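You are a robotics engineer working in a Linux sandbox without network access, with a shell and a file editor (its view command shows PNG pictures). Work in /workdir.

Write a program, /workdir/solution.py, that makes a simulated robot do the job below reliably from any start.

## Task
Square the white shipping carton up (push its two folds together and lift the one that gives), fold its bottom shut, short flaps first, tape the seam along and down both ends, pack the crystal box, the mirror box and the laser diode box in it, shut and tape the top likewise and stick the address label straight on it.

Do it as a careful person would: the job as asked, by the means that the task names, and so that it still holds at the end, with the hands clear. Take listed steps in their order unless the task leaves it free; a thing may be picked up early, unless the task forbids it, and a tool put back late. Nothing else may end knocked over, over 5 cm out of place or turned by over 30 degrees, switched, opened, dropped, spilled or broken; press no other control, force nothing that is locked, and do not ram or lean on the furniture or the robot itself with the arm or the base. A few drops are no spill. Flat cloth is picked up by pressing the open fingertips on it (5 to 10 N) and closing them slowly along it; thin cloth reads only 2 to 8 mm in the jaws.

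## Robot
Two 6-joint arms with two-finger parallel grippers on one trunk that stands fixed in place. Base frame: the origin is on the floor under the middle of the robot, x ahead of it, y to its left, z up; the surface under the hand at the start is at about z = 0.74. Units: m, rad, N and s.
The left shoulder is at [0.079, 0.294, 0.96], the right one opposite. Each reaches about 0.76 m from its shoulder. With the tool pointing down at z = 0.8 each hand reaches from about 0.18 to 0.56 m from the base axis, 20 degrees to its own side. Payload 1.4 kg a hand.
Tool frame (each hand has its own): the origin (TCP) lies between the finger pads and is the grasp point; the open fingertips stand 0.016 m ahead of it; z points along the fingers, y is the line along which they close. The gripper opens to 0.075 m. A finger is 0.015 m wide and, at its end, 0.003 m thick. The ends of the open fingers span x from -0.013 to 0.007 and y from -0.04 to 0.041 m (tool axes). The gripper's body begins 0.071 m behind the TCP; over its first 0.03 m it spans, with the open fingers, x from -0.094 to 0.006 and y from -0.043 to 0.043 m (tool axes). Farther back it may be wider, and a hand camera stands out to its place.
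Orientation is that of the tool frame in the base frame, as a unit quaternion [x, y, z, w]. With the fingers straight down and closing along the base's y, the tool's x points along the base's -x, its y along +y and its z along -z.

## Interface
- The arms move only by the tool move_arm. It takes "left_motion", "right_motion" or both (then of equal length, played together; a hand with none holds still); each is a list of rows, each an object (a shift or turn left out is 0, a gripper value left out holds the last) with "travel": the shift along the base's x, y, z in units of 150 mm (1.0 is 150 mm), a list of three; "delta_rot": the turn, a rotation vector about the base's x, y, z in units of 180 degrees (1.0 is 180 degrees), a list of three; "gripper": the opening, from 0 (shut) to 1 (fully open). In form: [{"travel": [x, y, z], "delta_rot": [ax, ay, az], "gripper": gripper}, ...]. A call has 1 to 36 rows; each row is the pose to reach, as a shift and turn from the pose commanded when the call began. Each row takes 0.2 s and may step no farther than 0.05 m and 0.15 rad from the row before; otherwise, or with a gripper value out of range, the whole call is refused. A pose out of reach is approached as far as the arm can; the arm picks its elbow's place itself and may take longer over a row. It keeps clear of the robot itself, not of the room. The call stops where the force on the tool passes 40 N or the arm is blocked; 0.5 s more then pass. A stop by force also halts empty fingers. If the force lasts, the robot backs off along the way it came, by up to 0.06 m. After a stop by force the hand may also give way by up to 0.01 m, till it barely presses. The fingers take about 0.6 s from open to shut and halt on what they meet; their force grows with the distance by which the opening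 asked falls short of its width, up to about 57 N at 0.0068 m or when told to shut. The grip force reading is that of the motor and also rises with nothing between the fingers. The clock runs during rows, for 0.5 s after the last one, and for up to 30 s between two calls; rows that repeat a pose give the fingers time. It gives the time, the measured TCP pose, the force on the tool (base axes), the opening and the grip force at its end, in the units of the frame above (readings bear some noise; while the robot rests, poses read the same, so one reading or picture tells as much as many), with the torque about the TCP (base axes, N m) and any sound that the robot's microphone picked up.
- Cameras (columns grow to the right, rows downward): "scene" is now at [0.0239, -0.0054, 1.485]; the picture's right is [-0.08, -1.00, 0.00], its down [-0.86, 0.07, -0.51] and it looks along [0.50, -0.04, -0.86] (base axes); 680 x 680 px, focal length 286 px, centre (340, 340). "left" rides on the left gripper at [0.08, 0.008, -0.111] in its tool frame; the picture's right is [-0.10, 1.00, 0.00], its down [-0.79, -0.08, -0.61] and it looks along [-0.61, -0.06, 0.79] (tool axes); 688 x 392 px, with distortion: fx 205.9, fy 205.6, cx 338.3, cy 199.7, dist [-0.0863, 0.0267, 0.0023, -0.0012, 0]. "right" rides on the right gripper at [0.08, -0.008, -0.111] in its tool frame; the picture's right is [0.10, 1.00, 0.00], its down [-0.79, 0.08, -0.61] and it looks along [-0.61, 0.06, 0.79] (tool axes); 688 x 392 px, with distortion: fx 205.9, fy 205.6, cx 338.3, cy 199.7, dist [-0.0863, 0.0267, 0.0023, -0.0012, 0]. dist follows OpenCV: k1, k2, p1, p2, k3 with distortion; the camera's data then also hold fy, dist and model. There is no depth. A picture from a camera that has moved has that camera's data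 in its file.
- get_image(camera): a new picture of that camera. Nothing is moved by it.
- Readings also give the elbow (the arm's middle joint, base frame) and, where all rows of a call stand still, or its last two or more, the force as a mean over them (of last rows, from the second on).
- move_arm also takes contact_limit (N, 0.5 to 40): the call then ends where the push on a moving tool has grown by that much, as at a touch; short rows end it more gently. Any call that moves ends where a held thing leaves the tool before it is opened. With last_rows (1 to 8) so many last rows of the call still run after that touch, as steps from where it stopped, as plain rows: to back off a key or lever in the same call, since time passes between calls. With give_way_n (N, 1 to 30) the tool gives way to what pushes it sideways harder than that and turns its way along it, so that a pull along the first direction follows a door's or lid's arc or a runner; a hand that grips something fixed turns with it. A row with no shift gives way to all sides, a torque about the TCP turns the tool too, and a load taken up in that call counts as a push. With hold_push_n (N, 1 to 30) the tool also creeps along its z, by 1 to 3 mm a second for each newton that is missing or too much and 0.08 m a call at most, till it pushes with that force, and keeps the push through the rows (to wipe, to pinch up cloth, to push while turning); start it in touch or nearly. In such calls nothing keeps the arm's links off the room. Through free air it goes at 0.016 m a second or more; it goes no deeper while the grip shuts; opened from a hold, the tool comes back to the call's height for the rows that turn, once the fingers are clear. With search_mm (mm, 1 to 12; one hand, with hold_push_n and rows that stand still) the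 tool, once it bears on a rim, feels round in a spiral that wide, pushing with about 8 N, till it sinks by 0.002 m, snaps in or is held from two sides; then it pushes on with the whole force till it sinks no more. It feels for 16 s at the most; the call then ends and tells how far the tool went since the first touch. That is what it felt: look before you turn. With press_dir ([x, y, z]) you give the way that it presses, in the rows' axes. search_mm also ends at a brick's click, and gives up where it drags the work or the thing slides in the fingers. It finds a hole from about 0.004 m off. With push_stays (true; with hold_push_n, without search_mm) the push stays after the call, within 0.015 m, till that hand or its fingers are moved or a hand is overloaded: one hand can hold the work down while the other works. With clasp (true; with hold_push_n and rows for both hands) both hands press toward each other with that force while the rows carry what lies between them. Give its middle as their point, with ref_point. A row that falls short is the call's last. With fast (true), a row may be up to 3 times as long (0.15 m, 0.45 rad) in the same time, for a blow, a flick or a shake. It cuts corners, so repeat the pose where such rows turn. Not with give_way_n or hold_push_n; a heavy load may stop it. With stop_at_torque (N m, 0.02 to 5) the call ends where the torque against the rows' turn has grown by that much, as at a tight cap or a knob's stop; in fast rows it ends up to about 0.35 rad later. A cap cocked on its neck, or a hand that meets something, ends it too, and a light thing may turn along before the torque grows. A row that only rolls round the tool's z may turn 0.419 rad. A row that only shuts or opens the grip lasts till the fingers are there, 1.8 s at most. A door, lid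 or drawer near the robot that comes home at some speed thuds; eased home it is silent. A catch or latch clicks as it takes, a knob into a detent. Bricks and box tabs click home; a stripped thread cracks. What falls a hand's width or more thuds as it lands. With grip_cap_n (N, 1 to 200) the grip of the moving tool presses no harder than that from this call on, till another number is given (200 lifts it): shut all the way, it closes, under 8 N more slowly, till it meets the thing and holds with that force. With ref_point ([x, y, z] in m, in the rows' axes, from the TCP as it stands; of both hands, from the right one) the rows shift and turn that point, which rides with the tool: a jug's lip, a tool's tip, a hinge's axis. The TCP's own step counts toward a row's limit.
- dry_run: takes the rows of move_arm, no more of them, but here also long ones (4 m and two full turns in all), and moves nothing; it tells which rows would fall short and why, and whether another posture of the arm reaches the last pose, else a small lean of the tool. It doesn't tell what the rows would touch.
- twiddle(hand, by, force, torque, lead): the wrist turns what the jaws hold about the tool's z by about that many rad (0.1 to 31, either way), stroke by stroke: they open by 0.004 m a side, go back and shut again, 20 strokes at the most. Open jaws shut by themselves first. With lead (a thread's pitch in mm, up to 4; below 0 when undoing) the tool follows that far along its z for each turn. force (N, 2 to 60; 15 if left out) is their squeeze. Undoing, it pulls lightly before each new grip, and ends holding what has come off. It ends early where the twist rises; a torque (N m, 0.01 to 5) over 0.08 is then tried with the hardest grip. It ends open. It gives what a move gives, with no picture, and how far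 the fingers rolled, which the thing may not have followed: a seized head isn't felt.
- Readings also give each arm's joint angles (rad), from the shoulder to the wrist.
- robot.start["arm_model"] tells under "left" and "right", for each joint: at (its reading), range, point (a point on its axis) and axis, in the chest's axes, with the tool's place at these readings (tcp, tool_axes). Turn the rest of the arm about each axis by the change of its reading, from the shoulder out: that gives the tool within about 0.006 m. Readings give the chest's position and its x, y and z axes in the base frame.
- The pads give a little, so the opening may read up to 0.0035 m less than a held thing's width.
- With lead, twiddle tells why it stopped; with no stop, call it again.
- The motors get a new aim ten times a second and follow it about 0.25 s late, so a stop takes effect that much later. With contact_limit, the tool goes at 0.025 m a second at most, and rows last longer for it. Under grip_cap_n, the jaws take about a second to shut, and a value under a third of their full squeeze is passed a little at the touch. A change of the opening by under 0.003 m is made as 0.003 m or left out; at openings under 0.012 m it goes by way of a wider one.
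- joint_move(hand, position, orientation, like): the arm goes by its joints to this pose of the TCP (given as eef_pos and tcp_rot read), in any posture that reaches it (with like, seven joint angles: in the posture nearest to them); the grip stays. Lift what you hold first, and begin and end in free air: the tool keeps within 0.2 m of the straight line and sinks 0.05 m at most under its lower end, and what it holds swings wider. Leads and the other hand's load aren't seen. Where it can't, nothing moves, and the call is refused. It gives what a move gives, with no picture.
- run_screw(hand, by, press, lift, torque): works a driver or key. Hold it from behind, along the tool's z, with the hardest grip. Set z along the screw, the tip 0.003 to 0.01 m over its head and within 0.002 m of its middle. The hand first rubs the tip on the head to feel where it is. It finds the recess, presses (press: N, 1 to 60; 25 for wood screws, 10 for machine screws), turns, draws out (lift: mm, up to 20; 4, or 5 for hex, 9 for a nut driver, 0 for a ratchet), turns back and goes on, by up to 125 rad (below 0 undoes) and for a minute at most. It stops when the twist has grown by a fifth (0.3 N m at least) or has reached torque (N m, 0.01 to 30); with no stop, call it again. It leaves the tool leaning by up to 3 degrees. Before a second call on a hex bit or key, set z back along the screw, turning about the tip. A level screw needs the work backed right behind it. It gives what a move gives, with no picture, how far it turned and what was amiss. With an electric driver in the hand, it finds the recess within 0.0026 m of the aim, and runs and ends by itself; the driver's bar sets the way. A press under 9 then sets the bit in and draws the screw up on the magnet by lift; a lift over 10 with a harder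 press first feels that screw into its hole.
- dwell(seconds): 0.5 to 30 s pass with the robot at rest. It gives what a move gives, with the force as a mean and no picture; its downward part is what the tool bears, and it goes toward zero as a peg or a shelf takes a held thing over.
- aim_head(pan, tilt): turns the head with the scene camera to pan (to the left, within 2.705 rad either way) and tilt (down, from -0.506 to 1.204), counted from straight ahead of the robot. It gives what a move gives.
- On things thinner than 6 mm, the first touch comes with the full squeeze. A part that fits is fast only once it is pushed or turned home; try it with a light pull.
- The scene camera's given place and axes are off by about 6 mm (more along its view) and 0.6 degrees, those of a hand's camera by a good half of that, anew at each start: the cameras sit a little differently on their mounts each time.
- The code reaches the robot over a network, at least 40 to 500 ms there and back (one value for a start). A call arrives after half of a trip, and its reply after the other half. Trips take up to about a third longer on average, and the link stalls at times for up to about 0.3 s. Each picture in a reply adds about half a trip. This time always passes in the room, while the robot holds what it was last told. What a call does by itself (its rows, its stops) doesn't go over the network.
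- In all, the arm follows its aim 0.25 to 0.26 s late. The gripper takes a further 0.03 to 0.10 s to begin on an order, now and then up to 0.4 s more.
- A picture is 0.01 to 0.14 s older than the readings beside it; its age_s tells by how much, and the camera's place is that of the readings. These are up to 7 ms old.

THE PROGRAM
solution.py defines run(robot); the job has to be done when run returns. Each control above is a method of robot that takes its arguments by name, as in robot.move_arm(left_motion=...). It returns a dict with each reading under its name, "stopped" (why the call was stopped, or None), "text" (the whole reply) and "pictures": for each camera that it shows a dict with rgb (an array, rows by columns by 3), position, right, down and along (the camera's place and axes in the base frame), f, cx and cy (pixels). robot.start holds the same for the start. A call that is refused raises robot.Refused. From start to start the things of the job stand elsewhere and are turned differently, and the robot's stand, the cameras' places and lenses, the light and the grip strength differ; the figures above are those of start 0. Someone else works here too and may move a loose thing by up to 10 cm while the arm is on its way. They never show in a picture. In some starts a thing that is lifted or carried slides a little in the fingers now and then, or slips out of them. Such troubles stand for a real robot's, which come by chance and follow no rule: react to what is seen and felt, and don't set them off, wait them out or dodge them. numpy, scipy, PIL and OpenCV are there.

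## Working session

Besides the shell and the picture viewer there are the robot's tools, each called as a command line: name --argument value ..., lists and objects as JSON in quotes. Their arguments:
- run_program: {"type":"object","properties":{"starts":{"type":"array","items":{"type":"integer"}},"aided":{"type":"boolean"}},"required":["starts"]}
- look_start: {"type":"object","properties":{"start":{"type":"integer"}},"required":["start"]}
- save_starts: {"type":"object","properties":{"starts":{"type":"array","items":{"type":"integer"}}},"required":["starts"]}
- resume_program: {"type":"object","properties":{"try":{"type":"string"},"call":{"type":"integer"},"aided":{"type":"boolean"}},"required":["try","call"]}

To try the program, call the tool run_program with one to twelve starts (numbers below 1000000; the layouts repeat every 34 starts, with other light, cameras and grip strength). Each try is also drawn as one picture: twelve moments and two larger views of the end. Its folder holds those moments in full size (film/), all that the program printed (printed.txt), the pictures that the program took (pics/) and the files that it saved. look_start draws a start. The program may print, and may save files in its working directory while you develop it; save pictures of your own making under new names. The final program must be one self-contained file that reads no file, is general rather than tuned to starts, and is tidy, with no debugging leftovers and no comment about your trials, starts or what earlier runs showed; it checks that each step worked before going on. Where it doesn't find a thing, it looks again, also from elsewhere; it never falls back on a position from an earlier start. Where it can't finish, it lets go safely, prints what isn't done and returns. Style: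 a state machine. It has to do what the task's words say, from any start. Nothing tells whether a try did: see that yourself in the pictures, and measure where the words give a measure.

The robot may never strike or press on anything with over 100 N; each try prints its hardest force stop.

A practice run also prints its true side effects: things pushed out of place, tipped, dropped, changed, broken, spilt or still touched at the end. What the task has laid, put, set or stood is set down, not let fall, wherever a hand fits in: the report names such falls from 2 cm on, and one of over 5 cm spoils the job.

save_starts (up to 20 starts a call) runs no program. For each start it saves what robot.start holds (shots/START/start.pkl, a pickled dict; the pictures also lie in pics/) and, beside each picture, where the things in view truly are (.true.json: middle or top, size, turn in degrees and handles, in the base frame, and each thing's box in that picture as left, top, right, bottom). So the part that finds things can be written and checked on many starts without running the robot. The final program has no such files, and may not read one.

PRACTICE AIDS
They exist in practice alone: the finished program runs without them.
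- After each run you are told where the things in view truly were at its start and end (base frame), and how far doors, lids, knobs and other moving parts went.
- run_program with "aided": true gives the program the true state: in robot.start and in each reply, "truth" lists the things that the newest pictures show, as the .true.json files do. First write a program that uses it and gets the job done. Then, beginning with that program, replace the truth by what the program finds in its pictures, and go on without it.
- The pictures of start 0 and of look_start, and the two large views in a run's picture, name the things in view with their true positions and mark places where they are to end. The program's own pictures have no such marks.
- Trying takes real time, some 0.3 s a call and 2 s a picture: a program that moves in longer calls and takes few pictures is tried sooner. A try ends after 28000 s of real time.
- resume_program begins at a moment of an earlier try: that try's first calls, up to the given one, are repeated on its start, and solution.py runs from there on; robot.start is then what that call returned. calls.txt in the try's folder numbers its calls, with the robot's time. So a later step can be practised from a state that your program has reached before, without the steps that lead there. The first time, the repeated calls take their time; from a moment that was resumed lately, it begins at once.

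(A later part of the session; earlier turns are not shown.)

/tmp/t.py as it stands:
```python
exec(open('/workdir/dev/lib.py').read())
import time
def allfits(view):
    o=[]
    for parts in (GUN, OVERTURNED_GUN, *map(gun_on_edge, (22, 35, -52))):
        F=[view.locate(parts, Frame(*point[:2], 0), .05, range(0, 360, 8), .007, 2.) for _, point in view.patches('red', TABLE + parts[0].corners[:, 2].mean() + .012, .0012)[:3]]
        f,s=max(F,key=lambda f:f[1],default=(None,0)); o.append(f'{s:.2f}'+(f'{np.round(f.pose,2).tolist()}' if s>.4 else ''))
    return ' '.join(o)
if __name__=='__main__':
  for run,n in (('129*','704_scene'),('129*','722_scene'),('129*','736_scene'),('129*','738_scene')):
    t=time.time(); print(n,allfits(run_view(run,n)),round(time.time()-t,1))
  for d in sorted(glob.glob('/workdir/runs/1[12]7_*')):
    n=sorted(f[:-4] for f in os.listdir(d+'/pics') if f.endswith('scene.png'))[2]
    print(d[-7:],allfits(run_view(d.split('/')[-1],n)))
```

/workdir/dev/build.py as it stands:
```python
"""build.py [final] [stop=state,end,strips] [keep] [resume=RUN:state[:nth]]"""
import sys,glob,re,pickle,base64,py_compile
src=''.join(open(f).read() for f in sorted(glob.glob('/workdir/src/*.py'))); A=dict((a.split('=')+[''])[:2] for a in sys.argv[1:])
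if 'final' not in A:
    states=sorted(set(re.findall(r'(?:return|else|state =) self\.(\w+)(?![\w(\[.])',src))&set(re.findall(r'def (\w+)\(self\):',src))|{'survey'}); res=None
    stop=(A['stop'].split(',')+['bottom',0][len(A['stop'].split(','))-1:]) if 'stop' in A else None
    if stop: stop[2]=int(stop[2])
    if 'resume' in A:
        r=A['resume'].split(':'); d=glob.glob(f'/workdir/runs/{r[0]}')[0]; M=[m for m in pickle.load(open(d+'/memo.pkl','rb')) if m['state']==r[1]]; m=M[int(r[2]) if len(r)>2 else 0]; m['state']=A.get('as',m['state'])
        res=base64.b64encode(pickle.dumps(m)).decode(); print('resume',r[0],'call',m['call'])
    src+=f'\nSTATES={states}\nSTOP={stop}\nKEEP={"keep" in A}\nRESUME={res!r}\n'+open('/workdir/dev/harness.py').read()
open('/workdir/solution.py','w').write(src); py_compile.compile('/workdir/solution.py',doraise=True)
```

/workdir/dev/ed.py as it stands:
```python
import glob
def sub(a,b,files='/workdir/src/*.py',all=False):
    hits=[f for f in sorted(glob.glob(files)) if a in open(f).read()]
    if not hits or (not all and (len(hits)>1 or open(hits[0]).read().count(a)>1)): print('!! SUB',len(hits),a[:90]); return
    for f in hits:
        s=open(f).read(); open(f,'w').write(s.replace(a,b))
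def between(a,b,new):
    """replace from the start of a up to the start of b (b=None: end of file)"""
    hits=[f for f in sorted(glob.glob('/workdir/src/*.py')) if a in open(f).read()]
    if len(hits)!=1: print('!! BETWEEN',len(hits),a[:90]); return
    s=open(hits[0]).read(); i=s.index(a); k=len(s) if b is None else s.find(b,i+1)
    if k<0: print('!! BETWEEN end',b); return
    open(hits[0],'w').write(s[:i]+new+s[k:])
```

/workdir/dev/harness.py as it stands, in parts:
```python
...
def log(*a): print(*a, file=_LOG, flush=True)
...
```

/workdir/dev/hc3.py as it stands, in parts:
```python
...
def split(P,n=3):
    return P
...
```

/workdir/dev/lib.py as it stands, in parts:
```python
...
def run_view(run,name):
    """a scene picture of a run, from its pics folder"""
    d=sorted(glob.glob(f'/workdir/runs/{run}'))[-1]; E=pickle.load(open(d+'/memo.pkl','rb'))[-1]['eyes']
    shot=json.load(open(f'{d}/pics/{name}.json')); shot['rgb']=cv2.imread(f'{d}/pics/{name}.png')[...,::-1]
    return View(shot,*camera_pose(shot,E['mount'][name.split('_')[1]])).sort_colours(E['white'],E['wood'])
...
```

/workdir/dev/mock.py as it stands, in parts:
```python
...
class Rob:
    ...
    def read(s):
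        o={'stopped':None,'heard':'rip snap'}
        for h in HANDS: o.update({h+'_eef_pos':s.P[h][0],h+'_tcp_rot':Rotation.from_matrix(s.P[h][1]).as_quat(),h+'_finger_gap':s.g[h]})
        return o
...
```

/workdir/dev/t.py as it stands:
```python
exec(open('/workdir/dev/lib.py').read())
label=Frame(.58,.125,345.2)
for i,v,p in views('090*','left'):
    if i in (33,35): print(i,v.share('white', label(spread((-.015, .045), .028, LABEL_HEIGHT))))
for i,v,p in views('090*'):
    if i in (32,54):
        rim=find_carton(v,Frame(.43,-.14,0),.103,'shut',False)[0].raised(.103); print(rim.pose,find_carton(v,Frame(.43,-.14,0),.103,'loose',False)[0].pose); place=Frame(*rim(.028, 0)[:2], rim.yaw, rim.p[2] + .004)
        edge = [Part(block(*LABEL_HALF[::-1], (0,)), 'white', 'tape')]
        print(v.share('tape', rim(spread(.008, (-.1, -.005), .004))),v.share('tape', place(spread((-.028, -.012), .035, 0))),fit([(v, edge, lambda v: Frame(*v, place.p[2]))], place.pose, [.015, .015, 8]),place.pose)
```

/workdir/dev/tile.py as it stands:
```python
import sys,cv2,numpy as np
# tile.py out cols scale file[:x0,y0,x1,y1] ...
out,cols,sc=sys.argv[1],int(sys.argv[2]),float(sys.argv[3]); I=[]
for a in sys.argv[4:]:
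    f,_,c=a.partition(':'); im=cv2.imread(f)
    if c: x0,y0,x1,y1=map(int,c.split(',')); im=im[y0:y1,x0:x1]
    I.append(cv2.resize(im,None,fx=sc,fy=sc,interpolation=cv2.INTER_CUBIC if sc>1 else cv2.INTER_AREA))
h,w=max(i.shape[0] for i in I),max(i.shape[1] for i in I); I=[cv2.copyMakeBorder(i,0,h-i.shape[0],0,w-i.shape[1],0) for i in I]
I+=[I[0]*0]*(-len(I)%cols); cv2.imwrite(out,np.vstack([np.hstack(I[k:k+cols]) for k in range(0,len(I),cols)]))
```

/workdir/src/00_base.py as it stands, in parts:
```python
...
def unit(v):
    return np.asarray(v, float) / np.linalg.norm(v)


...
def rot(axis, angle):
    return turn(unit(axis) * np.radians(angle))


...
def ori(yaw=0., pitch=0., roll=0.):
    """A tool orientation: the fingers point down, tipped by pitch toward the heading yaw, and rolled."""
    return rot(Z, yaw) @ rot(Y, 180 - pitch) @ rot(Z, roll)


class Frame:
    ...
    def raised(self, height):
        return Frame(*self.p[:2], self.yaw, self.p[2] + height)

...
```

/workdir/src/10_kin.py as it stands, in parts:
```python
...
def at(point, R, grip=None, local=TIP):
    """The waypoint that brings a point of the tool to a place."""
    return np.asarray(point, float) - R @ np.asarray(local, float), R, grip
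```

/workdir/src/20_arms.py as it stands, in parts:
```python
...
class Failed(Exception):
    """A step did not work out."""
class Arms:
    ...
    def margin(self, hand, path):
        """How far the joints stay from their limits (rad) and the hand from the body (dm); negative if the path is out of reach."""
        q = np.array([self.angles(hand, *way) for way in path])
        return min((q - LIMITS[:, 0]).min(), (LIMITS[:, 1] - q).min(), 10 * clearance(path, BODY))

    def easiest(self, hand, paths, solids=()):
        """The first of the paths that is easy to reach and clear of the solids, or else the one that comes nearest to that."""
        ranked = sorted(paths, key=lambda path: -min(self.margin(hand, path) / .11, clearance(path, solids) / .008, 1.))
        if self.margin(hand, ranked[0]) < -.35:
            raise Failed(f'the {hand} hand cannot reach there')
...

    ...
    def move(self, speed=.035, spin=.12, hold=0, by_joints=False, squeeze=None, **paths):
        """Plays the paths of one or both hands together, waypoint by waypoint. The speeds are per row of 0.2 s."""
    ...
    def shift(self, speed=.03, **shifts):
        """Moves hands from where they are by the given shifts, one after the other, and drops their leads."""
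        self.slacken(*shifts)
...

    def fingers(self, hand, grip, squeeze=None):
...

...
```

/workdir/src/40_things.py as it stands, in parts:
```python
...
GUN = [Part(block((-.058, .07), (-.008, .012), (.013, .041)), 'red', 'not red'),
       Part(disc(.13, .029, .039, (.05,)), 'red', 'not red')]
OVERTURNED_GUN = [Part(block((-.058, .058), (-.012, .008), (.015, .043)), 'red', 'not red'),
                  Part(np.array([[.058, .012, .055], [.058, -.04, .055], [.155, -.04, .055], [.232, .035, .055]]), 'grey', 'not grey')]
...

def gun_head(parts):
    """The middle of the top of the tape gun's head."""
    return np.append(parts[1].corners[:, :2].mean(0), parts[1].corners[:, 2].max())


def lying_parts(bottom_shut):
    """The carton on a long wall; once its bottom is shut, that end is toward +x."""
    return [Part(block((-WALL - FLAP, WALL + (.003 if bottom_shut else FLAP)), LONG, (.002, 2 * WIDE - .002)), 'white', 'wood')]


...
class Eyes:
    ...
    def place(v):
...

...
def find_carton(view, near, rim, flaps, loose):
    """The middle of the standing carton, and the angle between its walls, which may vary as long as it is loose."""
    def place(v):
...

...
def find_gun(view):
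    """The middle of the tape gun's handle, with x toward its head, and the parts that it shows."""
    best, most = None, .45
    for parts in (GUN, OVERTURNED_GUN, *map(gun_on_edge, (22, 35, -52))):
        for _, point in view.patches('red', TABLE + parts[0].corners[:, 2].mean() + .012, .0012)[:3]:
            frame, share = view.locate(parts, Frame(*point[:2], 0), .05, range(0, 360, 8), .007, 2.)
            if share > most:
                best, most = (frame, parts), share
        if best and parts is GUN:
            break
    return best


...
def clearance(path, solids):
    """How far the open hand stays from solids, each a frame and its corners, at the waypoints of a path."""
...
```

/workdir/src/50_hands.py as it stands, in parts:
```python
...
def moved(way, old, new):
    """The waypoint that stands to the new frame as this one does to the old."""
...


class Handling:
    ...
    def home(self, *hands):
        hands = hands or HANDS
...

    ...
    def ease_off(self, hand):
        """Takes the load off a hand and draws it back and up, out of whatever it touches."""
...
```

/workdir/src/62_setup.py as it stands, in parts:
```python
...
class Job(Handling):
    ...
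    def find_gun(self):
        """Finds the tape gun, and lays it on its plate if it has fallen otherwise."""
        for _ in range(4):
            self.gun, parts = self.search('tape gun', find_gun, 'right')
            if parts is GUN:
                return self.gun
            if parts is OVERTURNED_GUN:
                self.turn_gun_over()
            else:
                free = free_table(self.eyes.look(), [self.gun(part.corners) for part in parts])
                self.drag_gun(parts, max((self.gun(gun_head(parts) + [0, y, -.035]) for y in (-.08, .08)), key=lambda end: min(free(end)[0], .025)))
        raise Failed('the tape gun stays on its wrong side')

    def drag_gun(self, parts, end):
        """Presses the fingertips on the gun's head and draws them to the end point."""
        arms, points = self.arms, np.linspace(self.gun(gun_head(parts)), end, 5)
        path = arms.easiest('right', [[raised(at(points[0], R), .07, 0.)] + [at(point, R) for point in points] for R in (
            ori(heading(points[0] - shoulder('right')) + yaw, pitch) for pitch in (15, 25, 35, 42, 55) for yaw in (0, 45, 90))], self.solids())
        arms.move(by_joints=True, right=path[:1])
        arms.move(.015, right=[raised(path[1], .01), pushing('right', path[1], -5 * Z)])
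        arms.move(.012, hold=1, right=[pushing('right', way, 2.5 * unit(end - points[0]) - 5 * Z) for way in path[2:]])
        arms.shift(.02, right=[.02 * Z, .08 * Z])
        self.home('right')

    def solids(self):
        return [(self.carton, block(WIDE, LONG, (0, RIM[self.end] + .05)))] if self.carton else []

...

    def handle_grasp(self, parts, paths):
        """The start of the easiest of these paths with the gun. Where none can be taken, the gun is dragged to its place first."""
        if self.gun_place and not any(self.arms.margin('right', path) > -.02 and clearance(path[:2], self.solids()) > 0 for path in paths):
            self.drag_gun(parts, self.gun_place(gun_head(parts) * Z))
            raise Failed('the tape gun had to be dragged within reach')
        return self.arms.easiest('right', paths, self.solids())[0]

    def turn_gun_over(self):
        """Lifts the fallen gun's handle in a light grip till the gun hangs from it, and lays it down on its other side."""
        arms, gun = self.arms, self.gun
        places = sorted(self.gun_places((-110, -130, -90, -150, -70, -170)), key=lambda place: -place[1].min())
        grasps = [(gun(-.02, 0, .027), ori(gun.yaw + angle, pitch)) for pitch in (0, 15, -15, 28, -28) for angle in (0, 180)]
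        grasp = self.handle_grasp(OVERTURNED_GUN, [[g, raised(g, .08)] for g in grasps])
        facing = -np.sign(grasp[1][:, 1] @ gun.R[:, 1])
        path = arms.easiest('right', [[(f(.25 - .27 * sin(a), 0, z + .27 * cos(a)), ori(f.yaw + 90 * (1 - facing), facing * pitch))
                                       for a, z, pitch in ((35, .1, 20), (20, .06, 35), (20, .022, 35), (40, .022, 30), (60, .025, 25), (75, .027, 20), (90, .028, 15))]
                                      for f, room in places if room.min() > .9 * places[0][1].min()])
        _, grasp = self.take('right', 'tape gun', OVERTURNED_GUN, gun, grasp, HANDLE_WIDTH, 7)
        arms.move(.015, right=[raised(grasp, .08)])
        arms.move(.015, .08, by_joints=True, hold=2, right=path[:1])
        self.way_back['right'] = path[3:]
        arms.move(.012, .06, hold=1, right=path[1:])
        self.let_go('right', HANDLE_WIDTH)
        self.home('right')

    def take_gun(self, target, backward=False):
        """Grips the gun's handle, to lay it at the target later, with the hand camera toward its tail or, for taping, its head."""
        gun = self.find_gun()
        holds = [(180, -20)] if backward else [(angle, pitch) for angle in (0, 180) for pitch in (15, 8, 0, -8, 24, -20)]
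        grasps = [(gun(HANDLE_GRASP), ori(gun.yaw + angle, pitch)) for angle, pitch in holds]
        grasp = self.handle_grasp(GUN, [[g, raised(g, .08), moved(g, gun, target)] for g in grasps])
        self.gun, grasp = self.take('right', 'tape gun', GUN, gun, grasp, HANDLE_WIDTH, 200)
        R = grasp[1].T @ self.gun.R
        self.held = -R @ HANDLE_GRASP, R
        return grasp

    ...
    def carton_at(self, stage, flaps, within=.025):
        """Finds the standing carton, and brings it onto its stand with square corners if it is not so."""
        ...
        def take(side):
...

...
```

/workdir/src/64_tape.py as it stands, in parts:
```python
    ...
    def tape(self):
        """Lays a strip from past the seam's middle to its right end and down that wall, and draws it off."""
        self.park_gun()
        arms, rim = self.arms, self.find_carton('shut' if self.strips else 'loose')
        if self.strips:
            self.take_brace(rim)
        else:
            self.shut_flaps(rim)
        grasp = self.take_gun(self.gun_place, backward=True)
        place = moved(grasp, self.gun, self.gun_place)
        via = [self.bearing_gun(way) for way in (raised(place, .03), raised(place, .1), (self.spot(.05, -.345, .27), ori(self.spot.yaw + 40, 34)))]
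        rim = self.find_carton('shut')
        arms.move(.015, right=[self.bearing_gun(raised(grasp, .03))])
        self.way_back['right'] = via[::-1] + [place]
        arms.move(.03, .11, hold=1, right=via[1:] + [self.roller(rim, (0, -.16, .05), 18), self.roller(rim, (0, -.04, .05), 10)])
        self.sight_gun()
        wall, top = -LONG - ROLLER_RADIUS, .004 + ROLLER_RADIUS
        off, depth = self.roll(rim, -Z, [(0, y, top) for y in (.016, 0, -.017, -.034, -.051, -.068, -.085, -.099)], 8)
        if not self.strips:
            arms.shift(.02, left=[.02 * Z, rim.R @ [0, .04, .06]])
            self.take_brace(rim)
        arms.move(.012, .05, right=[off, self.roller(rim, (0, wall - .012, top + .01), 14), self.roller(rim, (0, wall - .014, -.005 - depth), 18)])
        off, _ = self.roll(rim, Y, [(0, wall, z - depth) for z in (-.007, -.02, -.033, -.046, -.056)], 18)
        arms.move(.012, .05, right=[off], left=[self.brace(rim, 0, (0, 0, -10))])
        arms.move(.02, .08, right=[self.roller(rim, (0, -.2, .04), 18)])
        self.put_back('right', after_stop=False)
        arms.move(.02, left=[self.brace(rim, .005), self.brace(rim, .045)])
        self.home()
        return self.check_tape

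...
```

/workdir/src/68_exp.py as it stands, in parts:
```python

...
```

resume_program --try "127_start57" --call 609 --aided true

```text
start 57: the program ran to its end; ended at 1825 s after 291 calls; force stops 0; side effects: none; picture: runs/130_start57/film.png
truly, at the start (base frame, m): white shipping carton middle [0.395, -0.004, 0.742], turned -113.0 degrees; crystal box middle [0.351, 0.317, 0.757], turned 160.0 degrees; white shipping carton inside top [0.354, 0.013, 0.818], turned -113.0 degrees; mirror box middle [0.438, 0.241, 0.757], turned -12.0 degrees; laser diode box middle [0.276, 0.195, 0.755], turned -55.0 degrees; address label middle [0.53, 0.256, 0.815], turned -91.0 degrees; white shipping carton back bottom flap middle [0.255, -0.108, 0.751], turned to 0.0 degrees (shut 90.0, open 0.0); white shipping carton front bottom flap middle [0.313, 0.03, 0.742], turned to 0.0 degrees (shut 90.0, open 0.0); white shipping carton left bottom flap middle [0.33, 0.061, 0.748], turned to 0.0 degrees (shut 90.0, open 0.0); white shipping carton back wall middle [0.337, -0.142, 0.751], turned to 178.0 degrees (shut 90.0, open 0.0); white shipping carton left wall middle [0.408, 0.028, 0.748], turned to 2.0 degrees (shut 90.0, open 0.0); label feeder middle [0.556, 0.256, 0.777], turned -91.0 degrees; white shipping carton back top flap middle [0.419, -0.177, 0.751], turned to 0.0 degrees (shut 90.0, open 0.0); white shipping carton front top flap middle [0.477, -0.039, 0.742], turned to 0.0 degrees (shut 90.0, open 0.0); white shipping carton left top flap middle [0.487, -0.005, 0.748], turned to 0.0 degrees (shut 90.0, open 0.0); leaflet middle [0.676, -0.064, 0.873], turned -87.0 degrees
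truly, at the end (base frame, m): white shipping carton middle [0.522, -0.119, 0.792], turned -97.0 degrees; address label middle [0.53, 0.256, 0.815], turned -91.0 degrees; red tape gun middle [0.466, -0.616, 0.785], turned 42.0 degrees; white shipping carton right wall middle [0.433, -0.222, 0.792], turned to 89.3 degrees (shut 90.0, open 0.0); label feeder middle [0.556, 0.256, 0.777], turned -91.0 degrees; white shipping carton right top flap middle [0.437, -0.184, 0.839], turned to 89.9 degrees (shut 90.0, open 0.0); white shipping carton left wall middle [0.459, 0.0, 0.792], turned to 89.3 degrees (shut 90.0, open 0.0); white shipping carton left top flap middle [0.455, -0.038, 0.839], turned to 89.9 degrees (shut 90.0, open 0.0); white shipping carton back top flap middle [0.407, -0.107, 0.843], turned to 90.1 degrees (shut 90.0, open 0.0)
truly, parts that move: white shipping carton back bottom flap turns from 90 (shut) to 0 (open) degrees: 0 at the start, 0 to 0 on the way, 0 at the end; white shipping carton front bottom flap turns from 90 (shut) to 0 (open) degrees: 0 at the start, 0 to 0 on the way, 0 at the end; white shipping carton left bottom flap turns from 90 (shut) to 0 (open) degrees: 0 at the start, 0 to 0 on the way, 0 at the end; white shipping carton back wall turns from 90 (shut) to 0 (open) degrees: 178 at the start, 90.7 to 178 on the way, 90.7 at the end; white shipping carton left wall turns from 90 (shut) to 0 (open) degrees: 2 at the start, 2 to 89.3 on the way, 89.3 at the end; white shipping carton back top flap turns from 90 (shut) to 0 (open) degrees: 0 at the start, 0 to 90.1 on the way, 90.1 at the end; white shipping carton front top flap turns from 90 (shut) to 0 (open) degrees: 0 at the start, 0 to 90.2 on the way, 90.2 at the end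; white shipping carton left top flap turns from 90 (shut) to 0 (open) degrees: 0 at the start, 0 to 89.9 on the way, 89.9 at the end
exp: the tape gun is no longer where it was
exp: the tape gun had to be dragged within reach
exp: the tape gun had to be dragged within reach
exp: the tape gun is no longer where it was
exp: the tape gun is no longer where it was
exp: the tape gun is no longer where it was
exp: the tape gun is no longer where it was
exp: the tape gun is no longer where it was
exp: the tape gun is no longer where it was
exp: the tape gun is no longer where it was
Not done: exp (top) and all that follows it.
```

```bash
cd /workdir && cat > dev/dr.sh <<'E'
grep "DROP\|!!\|find_gun (\|find_gun None\|drag_gun\|Error" $(ls -d runs/$1* | tail -1)/log.txt | sed -E "s/ T\(.*//; s/\| C.*//; s/'name.*'centre'://; s/'size[^y]*y/y/; s/'foot.*//; s/<[a-z_]+:[0-9]+//" | cut -c1-120 | uniq | head -${2:-50}; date
E
chmod +x dev/dr.sh; dev/dr.sh 130
```

```text
  ? find_gun ('(0.383,-0.467,253.1)', True)
  ? find_gun ('(0.383,-0.467,253.2)', True)
DROP 3 0.4 628 { [0.45, -0.601, 0.767], yaw': 171.0, 'tilt': 176, 
  ? find_gun ('(0.527,-0.624,173.6)', False)
!! exp Failed('the tape gun is no longer where it was')
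  ? find_gun ('(0.537,-0.643,168.3)', False)
  644 [1353] drag_gun:1112 r e[-2,5,2] a1 F[0,-1,-1] g0 m33   
  645 [1356] drag_gun:1113 r e[-6,8,3] a2 F[1,-1,-7] g0 m47   
  646 [1360] drag_gun:1114 r e[-6,10,0] a3 F[0,2,-6] g0 m59   
  647 [1362] drag_gun:1115 r e[-3,2,-3] a1 F[0,0,1] g0 m40   
  648 [1364] home:850 r e[-2,0,-1] a1 F[0,0,0] g0 m11   
!! exp Failed('the tape gun had to be dragged within reach')
  ? find_gun ('(0.391,-0.608,102.4)', False)
  ? find_gun ('(0.386,-0.420,226.8)', True)
  ? find_gun ('(0.393,-0.458,249.6)', True)
  ? find_gun ('(0.393,-0.458,249.5)', True)
DROP 2 1 702 { [0.619, -0.475, 0.789], yaw': -152.0, 'tilt': 90, 
  ? find_gun ('(0.694,-0.430,205.3)', False)
  705 [1472] drag_gun:1112 r e[-2,5,1] a0 F[0,-1,0] g0 m9   
  706 [1475] drag_gun:1113 r e[-10,6,-7] a2 F[0,0,-4] g0 m28   
  707 [1478] drag_gun:1114 r e[-42,25,-31] a12 F[0,0,0] g0 m56   
  708 [1480] drag_gun:1115 r e[-3,2,-4] a1 F[0,0,1] g0 m34   
  709 [1482] home:850 r e[-1,1,1] a0 F[0,0,-1] g0 m11   
  ? find_gun ('(0.667,-0.372,196.5)', True)
  ? find_gun ('(0.667,-0.372,196.4)', True)
  712 [1486] drag_gun:1112 r e[-3,2,3] a0 F[0,0,-1] g0 m24   
  713 [1489] drag_gun:1113 r e[-4,3,5] a1 F[1,0,-7] g0 m35   
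  714 [1494] drag_gun:1114 r e[-13,3,1] a3 F[-1,-1,-7] g0 m60   
  715 [1496] drag_gun:1115 r e[-3,4,-3] a1 F[0,0,1] g0 m40   
  716 [1498] home:850 r e[0,2,0] a0 F[0,0,0] g0 m11   
!! exp Failed('the tape gun had to be dragged within reach')
  ? find_gun ('(0.525,-0.400,196.0)', True)
  ? find_gun ('(0.525,-0.400,196.1)', True)
  ? find_gun ('(0.393,-0.464,249.6)', True)
  ? find_gun ('(0.393,-0.464,249.7)', True)
DROP 3 1 756 { [0.393, -0.58, 0.767], yaw': 109.0, 'tilt': 174, 
  ? find_gun ('(0.403,-0.670,107.7)', False)
  ? find_gun ('(0.388,-0.416,226.1)', True)
  ? find_gun ('(0.395,-0.459,249.5)', True)
DROP 3 0.7 802 { [0.451, -0.6, 0.782], yaw': 91.0, 'tilt': 90, 
  ? find_gun ('(0.453,-0.675,92.3)', False)
  805 [1667] drag_gun:1112 r e[-4,4,2] a0 F[0,-1,-1] g0 m22   
  806 [1670] drag_gun:1113 r e[-10,8,-9] a3 F[0,0,-3] g0 m37   
  807 [1673] drag_gun:1114 r e[17,11,-7] a5 F[0,-1,-3] g0 m17   
  808 [1674] drag_gun:1115 r e[-4,2,-1] a0 F[0,0,0] g0 m-4   
  809 [1677] home:850 r e[1,3,1] a1 F[0,-1,-1] g0 m11   
  ? find_gun ('(0.383,-0.664,31.4)', True)
  ? find_gun ('(0.412,-0.687,47.7)', True)
!! exp Failed('the tape gun is no longer where it was')
  ? find_gun ('(0.390,-0.671,35.9)', True)
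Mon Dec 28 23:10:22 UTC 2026
```

```bash
cd /workdir && cat > /tmp/t2.py <<'E'
__name__='x'; exec(open('/tmp/t.py').read()); import sys
d=sorted(glob.glob('/workdir/runs/'+sys.argv[1]+'*'))[-1]; prev=''
for n in sorted(f[:-4] for f in os.listdir(d+'/pics') if f.endswith('scene.png')):
    o=allfits(run_view(d.split('/')[-1],n))
    if float(o[:4])<.85 and o[:3]+o[4:20]!=prev: print(n[:3],o.replace(', ',',').replace('0.','.'))
    prev=o[:3]+o[4:20]
E
python3 /tmp/t2.py 130
```

```text
690 .29 .61[.53,-.62,173.86] .34 .24 .31
691 .27 .58[.53,-.62,173.56] .36 .34 .31
692 .27 .64[.54,-.63,172.98] .36 .30 .32
704 .29 .58[.54,-.64,168.26] .36 .32 .38
705 .25 .58[.53,-.63,172.95] .36 .30 .33
719 .26 .59[.39,-.61,102.42] .28 .28 .00
720 .28 .62[.39,-.61,102.42] .31 .32 .00
764 .33 .36 .63[.69,-.43,204.83] .34 .27
765 .31 .33 .73[.69,-.43,205.32] .42[.73,-.43,183.38] .24
766 .33 .33 .64[.69,-.43,205.13] .40 .20
818 .29 .74[.4,-.67,107.5] .28 .28 .00
819 .27 .69[.4,-.67,107.65] .33 .28 .00
820 .29 .74[.4,-.67,107.62] .30 .28 .00
864 .32 .40 .34 .49[.45,-.68,92.03] .00
865 .34 .40 .34 .48[.45,-.68,92.33] .00
866 .36 .43[.45,-.6,284.05] .34 .48[.45,-.68,91.64] .00
872 .53[.38,-.66,31.41] .39 .60[.39,-.66,35.34] .51[.42,-.68,51.76] .27
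873 .53[.41,-.69,47.68] .39 .64[.39,-.66,35.49] .52[.42,-.68,51.85] .26
885 .52[.39,-.67,35.91] .36 .57[.39,-.66,34.97] .49[.42,-.68,54.37] .31
898 .53[.41,-.68,44.94] .36 .57[.39,-.66,35.18] .51[.42,-.68,55.01] .30
899 .53[.4,-.68,4.41] .35 .60[.39,-.66,35.02] .52[.42,-.68,54.64] .31
911 .52[.39,-.67,35.02] .41[.4,-.66,12.1] .60[.39,-.66,34.99] .55[.42,-.68,53.96] .31
912 .52[.39,-.67,34.82] .36 .59[.39,-.66,35.04] .51[.42,-.68,54.65] .30
937 .52[.39,-.67,35.44] .35 .56[.39,-.66,35.16] .52[.42,-.68,54.85] .31
938 .52[.39,-.67,34.94] .38 .57[.39,-.66,35.2] .52[.42,-.68,54.59] .34
950 .55[.41,-.68,45.09] .38 .60[.39,-.66,35.09] .52[.42,-.68,54.2] .28
951 .55[.41,-.69,47.43] .35 .61[.39,-.66,35.64] .57[.42,-.68,54.65] .30
```

```bash
cd /workdir && python3 - <<'E'
import sys; sys.path.insert(0,'dev')
from ed import *
sub("        if best and parts is GUN:\n","        if most > .78:\n")
between("            if parts is OVERTURNED_GUN:\n                self.turn_gun_over()","        raise Failed('the tape gun stays","            self.turn_gun_over() if parts is OVERTURNED_GUN else self.topple_gun(parts)\n")
between("    def drag_gun(self, parts, end):","        path = arms.easiest('right', [[raised(at(points[0], R)",'''    def drag_gun(self, parts):
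        """Presses the fingertips on the gun's head and draws that to the gun's place."""
        head = np.append(parts[1].corners[:, :2].mean(0), parts[1].corners[:, 2].max())
        arms, points = self.arms, np.linspace(self.gun(head), self.gun_place(head * Z), 5)
''')
sub("2.5 * unit(end - points[0]) - 5 * Z","2.5 * unit(points[-1] - points[0]) - 5 * Z")
sub("        arms.shift(.02, right=[.02 * Z, .08 * Z])\n        self.home('right')\n\n    def solids","        arms.shift(.02, right=[.02 * Z, .08 * Z])\n\n    def solids")
between("def gun_head(parts):","def lying_parts","")
between("    def handle_grasp(self, parts, paths):","    def turn_gun_over",'''    def gun_path(self, parts, paths):
        """The easiest of these paths with the gun, each from a grasp upward and on. Where there is none, the gun is dragged nearer."""
        if self.gun_place and not any(self.arms.margin('right', path) > -.02 and clearance(path[:2], self.solids()) > 0 for path in paths):
            self.drag_gun(parts)
            raise Failed('the tape gun had to be dragged within reach')
        return self.arms.easiest('right', paths, self.solids())

    def topple_gun(self, parts):
        """Grips the handle of the gun that stands on its roll and twists it past its balance, toward its plate if the arm can."""
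        arms, gun, handle = self.arms, self.gun, parts[0].corners.mean(0) + .004 * Z

        def tipped(side, angle, R):
            pivot, twist = gun(0, side * .029), rot(gun.R[:, 0], -side * angle)
            return pivot + twist @ (gun(handle) - pivot), twist @ R

        holds = [(side, ori(gun.yaw + angle, pitch)) for side in (-1, 1) for pitch in (0, 15, -15, 30, -30) for angle in (0, 180)]
        path = self.gun_path(parts, [[tipped(side, 0, R), raised(tipped(side, 0, R), .08), tipped(side, 25, R), tipped(side, 50, R)] for side, R in holds])
        seen, _ = self.take('right', 'tape gun', parts, gun, path[0], .028, 20)
        self.way_back['right'], arms.carrying = None, False
        arms.move(.01, .07, right=[moved(way, gun, seen) for way in path[2:]])
        arms.fingers('right', .055, 200)
        self.ease_off('right')
        self.home('right')

''')
sub("self.handle_grasp(OVERTURNED_GUN, [[g, raised(g, .08)] for g in grasps])","self.gun_path(OVERTURNED_GUN, [[g, raised(g, .08)] for g in grasps])[0]")
sub("self.handle_grasp(GUN, [[g, raised(g, .08), moved(g, gun, target)] for g in grasps])","self.gun_path(GUN, [[g, raised(g, .08), moved(g, gun, target)] for g in grasps])[0]")
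E
grep -n "^== exp" runs/130*/log.txt | cut -c1-40 | head -8; python3 dev/build.py resume=130_start57:exp:4 as=exp
```

```text
1:== exp top call 609 t 1295 | 
21:== exp top call 628 t 1329 | C[0.519,
35:== exp top call 641 t 1350 | C[0.519,
51:== exp top call 656 t 1377 | C[0.519,
96:== exp top call 702 t 1468 | C[0.519,
119:== exp top call 724 t 1511 | C[0.519
152:== exp top call 756 t 1571 | C[0.519
197:== exp top call 802 t 1663 | C[0.519
resume 130_start57 call 702
```

resume_program --try "130_start57" --call 702 --aided true

```text
start 57: the program ran to its end; ended at 2013 s after 288 calls; force stops 0; side effects: none; picture: runs/131_start57/film.png
truly, at the start (base frame, m): white shipping carton middle [0.395, -0.004, 0.742], turned -113.0 degrees; crystal box middle [0.351, 0.317, 0.757], turned 160.0 degrees; white shipping carton inside top [0.354, 0.013, 0.818], turned -113.0 degrees; mirror box middle [0.438, 0.241, 0.757], turned -12.0 degrees; laser diode box middle [0.276, 0.195, 0.755], turned -55.0 degrees; address label middle [0.53, 0.256, 0.815], turned -91.0 degrees; white shipping carton back bottom flap middle [0.255, -0.108, 0.751], turned to 0.0 degrees (shut 90.0, open 0.0); white shipping carton front bottom flap middle [0.313, 0.03, 0.742], turned to 0.0 degrees (shut 90.0, open 0.0); white shipping carton left bottom flap middle [0.33, 0.061, 0.748], turned to 0.0 degrees (shut 90.0, open 0.0); white shipping carton back wall middle [0.337, -0.142, 0.751], turned to 178.0 degrees (shut 90.0, open 0.0); white shipping carton left wall middle [0.408, 0.028, 0.748], turned to 2.0 degrees (shut 90.0, open 0.0); label feeder middle [0.556, 0.256, 0.777], turned -91.0 degrees; white shipping carton back top flap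 middle [0.419, -0.177, 0.751], turned to 0.0 degrees (shut 90.0, open 0.0); white shipping carton front top flap middle [0.477, -0.039, 0.742], turned to 0.0 degrees (shut 90.0, open 0.0); white shipping carton left top flap middle [0.487, -0.005, 0.748], turned to 0.0 degrees (shut 90.0, open 0.0); leaflet middle [0.676, -0.064, 0.873], turned -87.0 degrees
truly, at the end (base frame, m): white shipping carton middle [0.527, -0.082, 0.792], turned -101.0 degrees; address label middle [0.53, 0.256, 0.815], turned -91.0 degrees; red tape gun middle [0.414, -0.471, 0.789], turned 85.0 degrees; label feeder middle [0.556, 0.256, 0.777], turned -91.0 degrees; white shipping carton left wall middle [0.472, 0.042, 0.792], turned to 89.3 degrees (shut 90.0, open 0.0); white shipping carton left top flap middle [0.466, 0.004, 0.839], turned to 90.1 degrees (shut 90.0, open 0.0); white shipping carton right wall middle [0.431, -0.178, 0.792], turned to 89.3 degrees (shut 90.0, open 0.0); white shipping carton right top flap middle [0.438, -0.141, 0.839], turned to 90.1 degrees (shut 90.0, open 0.0); white shipping carton back top flap middle [0.414, -0.062, 0.843], turned to 90.4 degrees (shut 90.0, open 0.0); white shipping carton back wall middle [0.376, -0.055, 0.792], turned to 90.7 degrees (shut 90.0, open 0.0)
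truly, parts that move: white shipping carton back bottom flap turns from 90 (shut) to 0 (open) degrees: 0 at the start, 0 to 0 on the way, 0 at the end; white shipping carton front bottom flap turns from 90 (shut) to 0 (open) degrees: 0 at the start, 0 to 0 on the way, 0 at the end; white shipping carton left bottom flap turns from 90 (shut) to 0 (open) degrees: 0 at the start, 0 to 0 on the way, 0 at the end; white shipping carton back wall turns from 90 (shut) to 0 (open) degrees: 178 at the start, 90.7 to 178 on the way, 90.7 at the end; white shipping carton left wall turns from 90 (shut) to 0 (open) degrees: 2 at the start, 2 to 89.3 on the way, 89.3 at the end; white shipping carton back top flap turns from 90 (shut) to 0 (open) degrees: 0 at the start, 0 to 90.4 on the way, 90.4 at the end; white shipping carton front top flap turns from 90 (shut) to 0 (open) degrees: 0 at the start, 0 to 90.4 on the way, 90.4 at the end; white shipping carton left top flap turns from 90 (shut) to 0 (open) degrees: 0 at the start, 0 to 90.1 on the way, 90.1 at the end
exp: the tape gun had to be dragged within reach
exp: the tape gun had to be dragged within reach
exp: the tape gun had to be dragged within reach
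exp: the tape gun is not in the fingers
exp: the tape gun is not in the fingers
exp: the tape gun is not in the fingers
exp: the tape gun is not in the fingers
exp: the tape gun is not in the fingers
exp: the tape gun is not in the fingers
exp: the tape gun is not in the fingers
Not done: exp (top) and all that follows it.
```

```bash
cd /workdir && sed -i 's/drag_gun\\|Error/drag_gun\\|topple\\|Error/; s/find_gun (/find_gun (\\|refine None/' dev/dr.sh; dev/dr.sh 131 70 | grep -v "home:\|True)$"
```

```text
  ? find_gun ('(0.693,-0.431,204.9)', False)
  704 [1472] drag_gun:1104 r e[-1,3,1] a0 F[0,0,0] g0 m10   
  705 [1474] drag_gun:1105 r e[-10,5,-6] a2 F[0,0,-4] g0 m29   
  706 [1479] drag_gun:1106 r e[-48,18,-22] a12 F[0,0,0] g0 m54   
  707 [1481] drag_gun:1107 r e[-2,2,-2] a1 F[0,0,1] g0 m35   
!! exp Failed('the tape gun had to be dragged within reach')
DROP 3 1 747 { [0.535, -0.573, 0.769], yaw': 111.0, 'tilt': 0, 
  750 [1560] drag_gun:1104 r e[-2,1,2] a1 F[0,0,-1] g0 m22   
  751 [1562] drag_gun:1105 r e[-4,3,6] a1 F[1,0,-7] g0 m33   
  752 [1566] drag_gun:1106 r e[-13,8,0] a3 F[-1,1,-7] g0 m60   
  753 [1568] drag_gun:1107 r e[-2,2,-2] a1 F[0,0,1] g0 m40   
!! exp Failed('the tape gun had to be dragged within reach')
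DROP 3 0.7 793 { [0.493, -0.578, 0.769], yaw': 91.0, 'tilt': 0, 
  796 [1648] drag_gun:1104 r e[-3,4,2] a1 F[0,0,-1] g0 m32   
  797 [1650] drag_gun:1105 r e[-4,3,5] a1 F[1,-1,-7] g0 m45   
  798 [1654] drag_gun:1106 r e[-15,11,-1] a4 F[-1,1,-6] g0 m60   
  799 [1656] drag_gun:1107 r e[-3,3,-2] a0 F[0,0,1] g0 m40   
!! exp Failed('the tape gun had to be dragged within reach')
DROP 2 0.7 839 { [0.4, -0.462, 0.769], yaw': -118.0, 'tilt': 0, 
DROP 4 0.5 871 { [0.411, -0.408, 0.789], yaw': 103.0, 'tilt': 90, 
  ? find_gun ('(0.428,-0.486,102.4)', False)
  873 [1794] take:863 r e[-3,3,2] a0 F[0,0,-1] g75 m13   
  874 [1795] take:864 r e[-1,0,4] a1 F[0,0,-1] g75 m23   
  876 [1798] take:869 r e[0,2,3] a1 F[0,0,-1] g58 m37   
  877 [1801] take:870 r e[-1,3,1] a1 F[0,0,0] g34 m37   
!! exp Failed('the tape gun is not in the fingers')
  ? find_gun ('(0.425,-0.496,100.8)', False)
  890 [1826] take:863 r e[-3,5,0] a0 F[0,-1,0] g75 m13   
  891 [1827] take:864 r e[1,1,4] a1 F[0,0,-1] g75 m23   
  893 [1830] take:869 r e[0,1,5] a1 F[0,0,-2] g58 m37   
  894 [1833] take:870 r e[-1,1,2] a1 F[0,0,-1] g34 m37   
!! exp Failed('the tape gun is not in the fingers')
  ? find_gun ('(0.421,-0.505,97.9)', False)
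  907 [1857] take:863 r e[-4,3,1] a0 F[0,0,0] g75 m12   
  908 [1858] take:864 r e[-2,3,4] a1 F[0,0,-2] g75 m23   
  910 [1861] take:869 r e[0,3,5] a1 F[0,0,-2] g58 m37   
  911 [1864] take:870 r e[-1,3,3] a0 F[0,0,-1] g34 m37   
!! exp Failed('the tape gun is not in the fingers')
  ? find_gun ('(0.419,-0.514,95.4)', False)
  924 [1889] take:863 r e[-3,3,2] a1 F[0,0,-1] g75 m12   
  925 [1890] take:864 r e[-1,1,4] a1 F[0,0,-1] g75 m23   
  927 [1893] take:869 r e[0,2,5] a0 F[0,0,-2] g58 m37   
  928 [1896] take:870 r e[-2,2,4] a0 F[0,0,-1] g34 m37   
!! exp Failed('the tape gun is not in the fingers')
  ? find_gun ('(0.414,-0.522,92.7)', False)
  941 [1920] take:863 r e[-5,3,2] a0 F[1,0,-1] g75 m12   
  942 [1921] take:864 r e[-2,1,5] a1 F[0,0,-2] g75 m23   
  944 [1924] take:869 r e[-1,3,3] a1 F[0,0,-1] g58 m37   
  945 [1927] take:870 r e[-2,3,2] a0 F[0,0,-1] g34 m37   
!! exp Failed('the tape gun is not in the fingers')
  ? find_gun ('(0.410,-0.531,90.5)', False)
  958 [1952] take:863 r e[-2,4,3] a0 F[0,0,-1] g75 m12   
  959 [1953] take:864 r e[-1,3,5] a1 F[0,0,-2] g75 m23   
  961 [1956] take:869 r e[-1,2,3] a1 F[0,0,-1] g58 m37   
  962 [1959] take:870 r e[-3,4,0] a0 F[0,0,0] g34 m37   
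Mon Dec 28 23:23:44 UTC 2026
```

```bash
cd /workdir && grep -o "^ *[0-9]* \[[0-9]*\] [a-z_:0-9<]*\|C\[[^]]*\]" runs/131*/log.txt | awk '/^C/{if($0!=p){print l,$0};p=$0;next}{l=$0}' | head -12; python3 - <<'E'
import sys; sys.path.insert(0,'dev')
from ed import *
sub("path[0], .028, 20)","path[0], .034, 20)")
sub("arms.fingers('right', .055, 200)","arms.fingers('right', .06, 200)")
sub("arms, rim = self.arms, self.find_carton('shut' if self.strips else 'loose')","arms, rim = self.arms, self.carton_at(self.end, 'shut', .04) if self.strips else self.find_carton('loose')")
E
grep -n "^== exp" runs/131*/log.txt | cut -c1-40 | head -9
```

```text
  704 [1472] drag_gun:1104<gun_path:1122 C[0.519, -0.148, 0.792]
1:== exp top call 702 t 1468 | 
16:== exp top call 715 t 1494 | C[0.519,
49:== exp top call 747 t 1555 | C[0.519,
65:== exp top call 761 t 1582 | C[0.519,
98:== exp top call 793 t 1644 | C[0.519,
114:== exp top call 807 t 1670 | C[0.519
147:== exp top call 839 t 1730 | C[0.519
180:== exp top call 871 t 1790 | C[0.519
199:== exp top call 888 t 1822 | C[0.519
```

```bash
cd /workdir && grep -n "C\[" runs/131*/log.txt | awk '{match($0,/C\[[^]]*\]/); c=substr($0,RSTART,RLENGTH); if(c!=p)print substr($0,1,110), c; p=c}' | head; tail -3 runs/131*/log.txt | cut -c1-150
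```

```text
3:  704 [1472] drag_gun:1104<gun_path:1122 r e[-1,3,1] a0 F[0,0,0] g0 m10   | C[0.519, -0.148, 0.792] y-98 t90 C[0.519, -0.148, 0.792]
  989 [2011] ease_off:896<recover:1741 l e[-7,2,-6] a19 F[0,-1,1] g75 m-14   | C[0.519, -0.148, 0.792] y-98 t90 w89 bat=90 let=90 rit=90 frt=90
  990 [2012] home:845<recover:1741 l e[-3,2,2] a0 F[0,0,-2] g75 m12   | C[0.519, -0.148, 0.792] y-98 t90 w89 bat=90 let=90 rit=90 frt=90
END C[0.519, -0.148, 0.792] y-98 t90 w89 bat=90 let=90 rit=90 frt=90 {'left': [0.0, 1.8, -1.4, 1.0, 0.7, -2.0, -0.6, -0.2, 1.7], 'right': [-0.4, -0.9,
```

```bash
cd /workdir && grep "find_carton" runs/131*/log.txt | cut -c1-100; ls runs/131*/film; P=runs/131_start57/film; python3 dev/tile.py /tmp/a.png 3 1.5 $(ls $P/*.png | tail -6 | sed 's/$/:200,80,520,300/')
```

```text
  ? find_carton 0.103 shut False ('(0.442,-0.136,-7.0)', 90.0) T(0.595,-0.159,-8.0)
  ? find_carton 0.103 shut False ('(0.447,-0.099,-9.4)', 90.0) T(0.595,-0.159,-8.0)
  ? find_carton 0.103 shut False ('(0.447,-0.099,-9.4)', 90.0) T(0.595,-0.159,-8.0)
  ? find_carton 0.103 shut False ('(0.447,-0.099,-9.4)', 90.0) T(0.595,-0.159,-8.0)
00_1295s.png
01_1468s.png
02_1521s.png
03_1556s.png
04_1610s.png
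05_1644s.png
06_1670s.png
07_1700s.png
08_1755s.png
09_1791s.png
10_1886s.png
11_2013s.png
```

View /tmp/a.png

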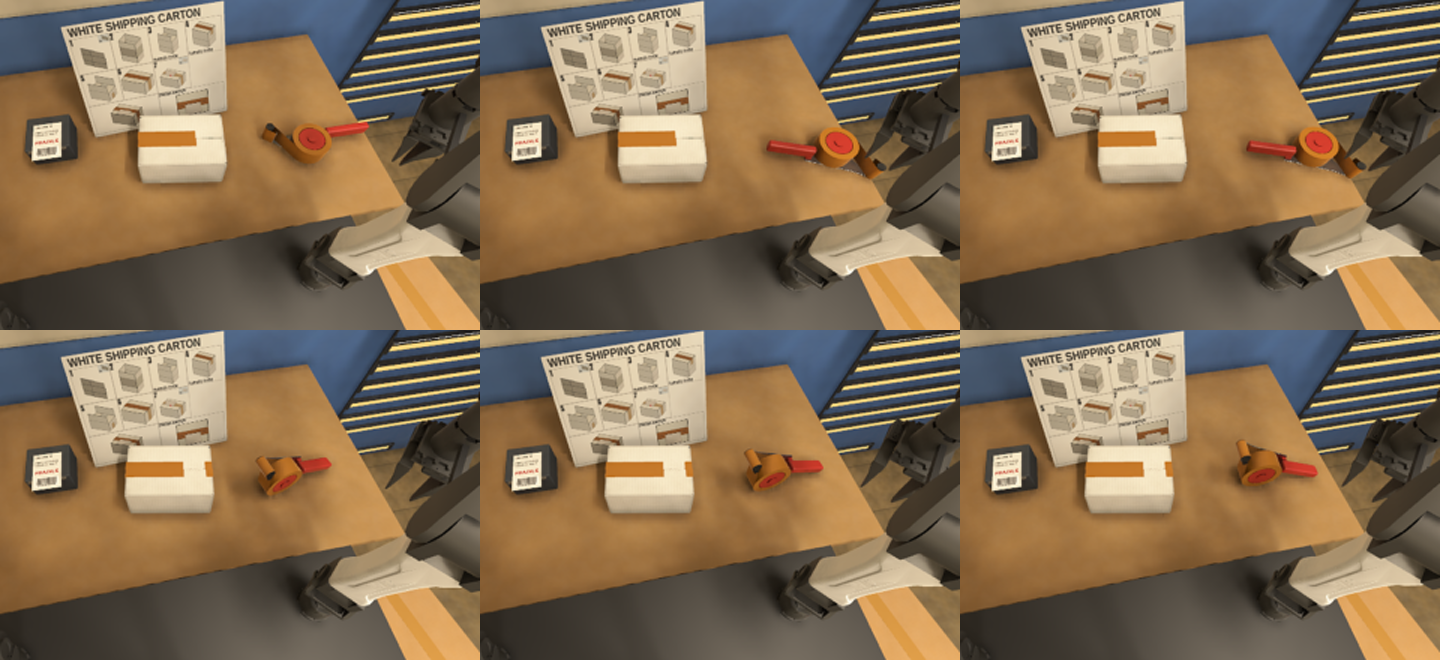

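```bash
cd /workdir && python3 dev/build.py resume=131_start57:exp:7 as=exp
```

```text
resume 131_start57 call 871
```

resume_program --try "131_start57" --call 871 --aided true

```text
start 57: the program ran to its end; ended at 2029 s after 137 calls; force stops 0; side effects: none; picture: runs/132_start57/film.png
truly, at the start (base frame, m): white shipping carton middle [0.395, -0.004, 0.742], turned -113.0 degrees; crystal box middle [0.351, 0.317, 0.757], turned 160.0 degrees; white shipping carton inside top [0.354, 0.013, 0.818], turned -113.0 degrees; mirror box middle [0.438, 0.241, 0.757], turned -12.0 degrees; laser diode box middle [0.276, 0.195, 0.755], turned -55.0 degrees; address label middle [0.53, 0.256, 0.815], turned -91.0 degrees; white shipping carton back bottom flap middle [0.255, -0.108, 0.751], turned to 0.0 degrees (shut 90.0, open 0.0); white shipping carton front bottom flap middle [0.313, 0.03, 0.742], turned to 0.0 degrees (shut 90.0, open 0.0); white shipping carton left bottom flap middle [0.33, 0.061, 0.748], turned to 0.0 degrees (shut 90.0, open 0.0); white shipping carton back wall middle [0.337, -0.142, 0.751], turned to 178.0 degrees (shut 90.0, open 0.0); white shipping carton left wall middle [0.408, 0.028, 0.748], turned to 2.0 degrees (shut 90.0, open 0.0); label feeder middle [0.556, 0.256, 0.777], turned -91.0 degrees; white shipping carton back top flap middle [0.419, -0.177, 0.751], turned to 0.0 degrees (shut 90.0, open 0.0); white shipping carton front top flap middle [0.477, -0.039, 0.742], turned to 0.0 degrees (shut 90.0, open 0.0); white shipping carton left top flap middle [0.487, -0.005, 0.748], turned to 0.0 degrees (shut 90.0, open 0.0); leaflet middle [0.676, -0.064, 0.873], turned -87.0 degrees
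truly, at the end (base frame, m): white shipping carton middle [0.524, -0.107, 0.792], turned -100.0 degrees; address label middle [0.53, 0.256, 0.815], turned -91.0 degrees; label feeder middle [0.556, 0.256, 0.777], turned -91.0 degrees; white shipping carton right wall middle [0.429, -0.205, 0.792], turned to 89.3 degrees (shut 90.0, open 0.0); red tape gun middle [0.436, -0.17, 0.88], turned 103.0 degrees; white shipping carton right top flap middle [0.436, -0.168, 0.839], turned to 90.0 degrees (shut 90.0, open 0.0); white shipping carton left wall middle [0.467, 0.015, 0.792], turned to 89.3 degrees (shut 90.0, open 0.0); white shipping carton left top flap middle [0.461, -0.023, 0.839], turned to 90.0 degrees (shut 90.0, open 0.0)
truly, parts that move: white shipping carton back bottom flap turns from 90 (shut) to 0 (open) degrees: 0 at the start, 0 to 0 on the way, 0 at the end; white shipping carton front bottom flap turns from 90 (shut) to 0 (open) degrees: 0 at the start, 0 to 0 on the way, 0 at the end; white shipping carton left bottom flap turns from 90 (shut) to 0 (open) degrees: 0 at the start, 0 to 0 on the way, 0 at the end; white shipping carton back wall turns from 90 (shut) to 0 (open) degrees: 178 at the start, 90.7 to 178 on the way, 90.7 at the end; white shipping carton left wall turns from 90 (shut) to 0 (open) degrees: 2 at the start, 2 to 89.3 on the way, 89.3 at the end; white shipping carton back top flap turns from 90 (shut) to 0 (open) degrees: 0 at the start, 0 to 90.4 on the way, 90.4 at the end; white shipping carton front top flap turns from 90 (shut) to 0 (open) degrees: 0 at the start, 0 to 90.4 on the way, 90.4 at the end; white shipping carton left top flap turns from 90 (shut) to 0 (open) degrees: 0 at the start, 0 to 90.1 on the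 way, 90 at the end
exp: the tape gun is no longer where it was
exp: the tape gun is no longer where it was
exp: the tape gun is no longer where it was
exp: the tape gun is no longer where it was
exp: the tape gun is no longer where it was
exp: the right hand cannot reach there
exp: the tape gun is no longer where it was
Not done: exp (top) and all that follows it.
```

```bash
cd /workdir && dev/dr.sh 132 40 | grep -v "home:\|take:"
```

```text
  ? find_gun ('(0.505,-0.577,62.8)', True)
  ? find_gun ('(0.394,-0.456,249.1)', True)
DROP 4 1 903 { [0.436, -0.17, 0.88], yaw': 103.0, 'tilt': 107, 
  ? find_gun None
  ? find_gun ('(0.453,-0.273,58.1)', False)
  ? refine None
!! exp Failed('the tape gun is no longer where it was')
  ? find_gun None
  ? find_gun ('(0.493,-0.231,59.3)', True)
  ? find_gun ('(0.476,-0.280,71.5)', False)
  ? refine None
!! exp Failed('the tape gun is no longer where it was')
  ? find_gun ('(0.476,-0.280,71.6)', False)
  ? refine None
!! exp Failed('the tape gun is no longer where it was')
  ? find_gun None
  ? find_gun ('(0.453,-0.273,58.1)', False)
  ? refine None
!! exp Failed('the tape gun is no longer where it was')
  ? find_gun ('(0.476,-0.280,71.5)', False)
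  ? refine None
!! exp Failed('the tape gun is no longer where it was')
  ? find_gun None
  ? find_gun ('(0.489,-0.227,59.0)', False)
!! exp Failed('the right hand cannot reach there')
  ? find_gun ('(0.475,-0.279,71.2)', False)
  ? refine None
!! exp Failed('the tape gun is no longer where it was')
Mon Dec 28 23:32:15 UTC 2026
```

```bash
cd /workdir && rm src/68_exp.py; for r in 127_start59 117_start51 111_start43; do grep -B6 "not in the fingers" runs/$r/log.txt | grep -v "^--" | sed 's/| C.*//; s/ T(.*//' | cut -c1-130; done
```

```text
    room 0.009699918567328505
  359 [686] take:842<take_box:1030 l e[-1,2,0] a0 F[0,0,0] g75 m1   
  360 [687] take:843<take_box:1030 l e[-2,1,4] a1 F[0,0,-1] g75 m15   
  ? refine (0.555,0.171,58.9)
  362 [690] take:848<take_box:1030 l e[36,-13,67] a12 F[3,0,-16] g75 m26 LAG75   
  363 [696] take:849<take_box:1030 l e[10,-3,15] a3 F[0,0,-4] g0 m26   
!! pack Failed('the mirror box is not in the fingers')
    room 0.008539952476100052
  389 [745] take:842<take_box:1030 l e[0,0,0] a3 F[0,0,0] g74 m-6   
  390 [746] take:843<take_box:1030 l e[-1,0,1] a1 F[0,0,0] g74 m7   
  ? refine (0.560,0.168,59.6)
  392 [748] take:848<take_box:1030 l e[15,-14,64] a9 F[5,1,-17] g74 m21 LAG66   
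  393 [754] take:849<take_box:1030 l e[20,-15,62] a11 F[4,1,-16] g0 m21 LAG65   
!! pack Failed('the mirror box is not in the fingers')
    room 0.04945587688975356
  373 [736] take:839<take_box:1027 l e[-1,0,2] a0 F[1,0,-1] g75 m50   
  374 [737] take:840<take_box:1027 l e[3,-1,2] a0 F[0,0,0] g75 m28   
  ? refine (0.362,0.199,19.6)
  376 [740] take:845<take_box:1027 l e[16,-10,14] a4 F[3,0,-10] g75 m26   
  377 [745] take:846<take_box:1027 l e[-1,-1,1] a0 F[1,0,-2] g0 m26   
!! pack Failed('the mirror box is not in the fingers')
  ? find_box crystal box (0.349,0.254,146.1)
  323 [613] take:832<take_box:1013 l e[1,-1,2] a0 F[0,0,-1] g74 m49   
  324 [614] take:833<take_box:1013 l e[0,-2,1] a1 F[1,0,-1] g74 m38   
  ? refine (0.348,0.254,147.1)
  326 [617] take:838<take_box:1013 l e[5,4,20] a3 F[8,3,-20] g69 m35   
  327 [623] take:839<take_box:1013 l e[17,22,28] a9 F[5,0,-17] g18 m35   
!! pack Failed('the crystal box is not in the fingers')
```

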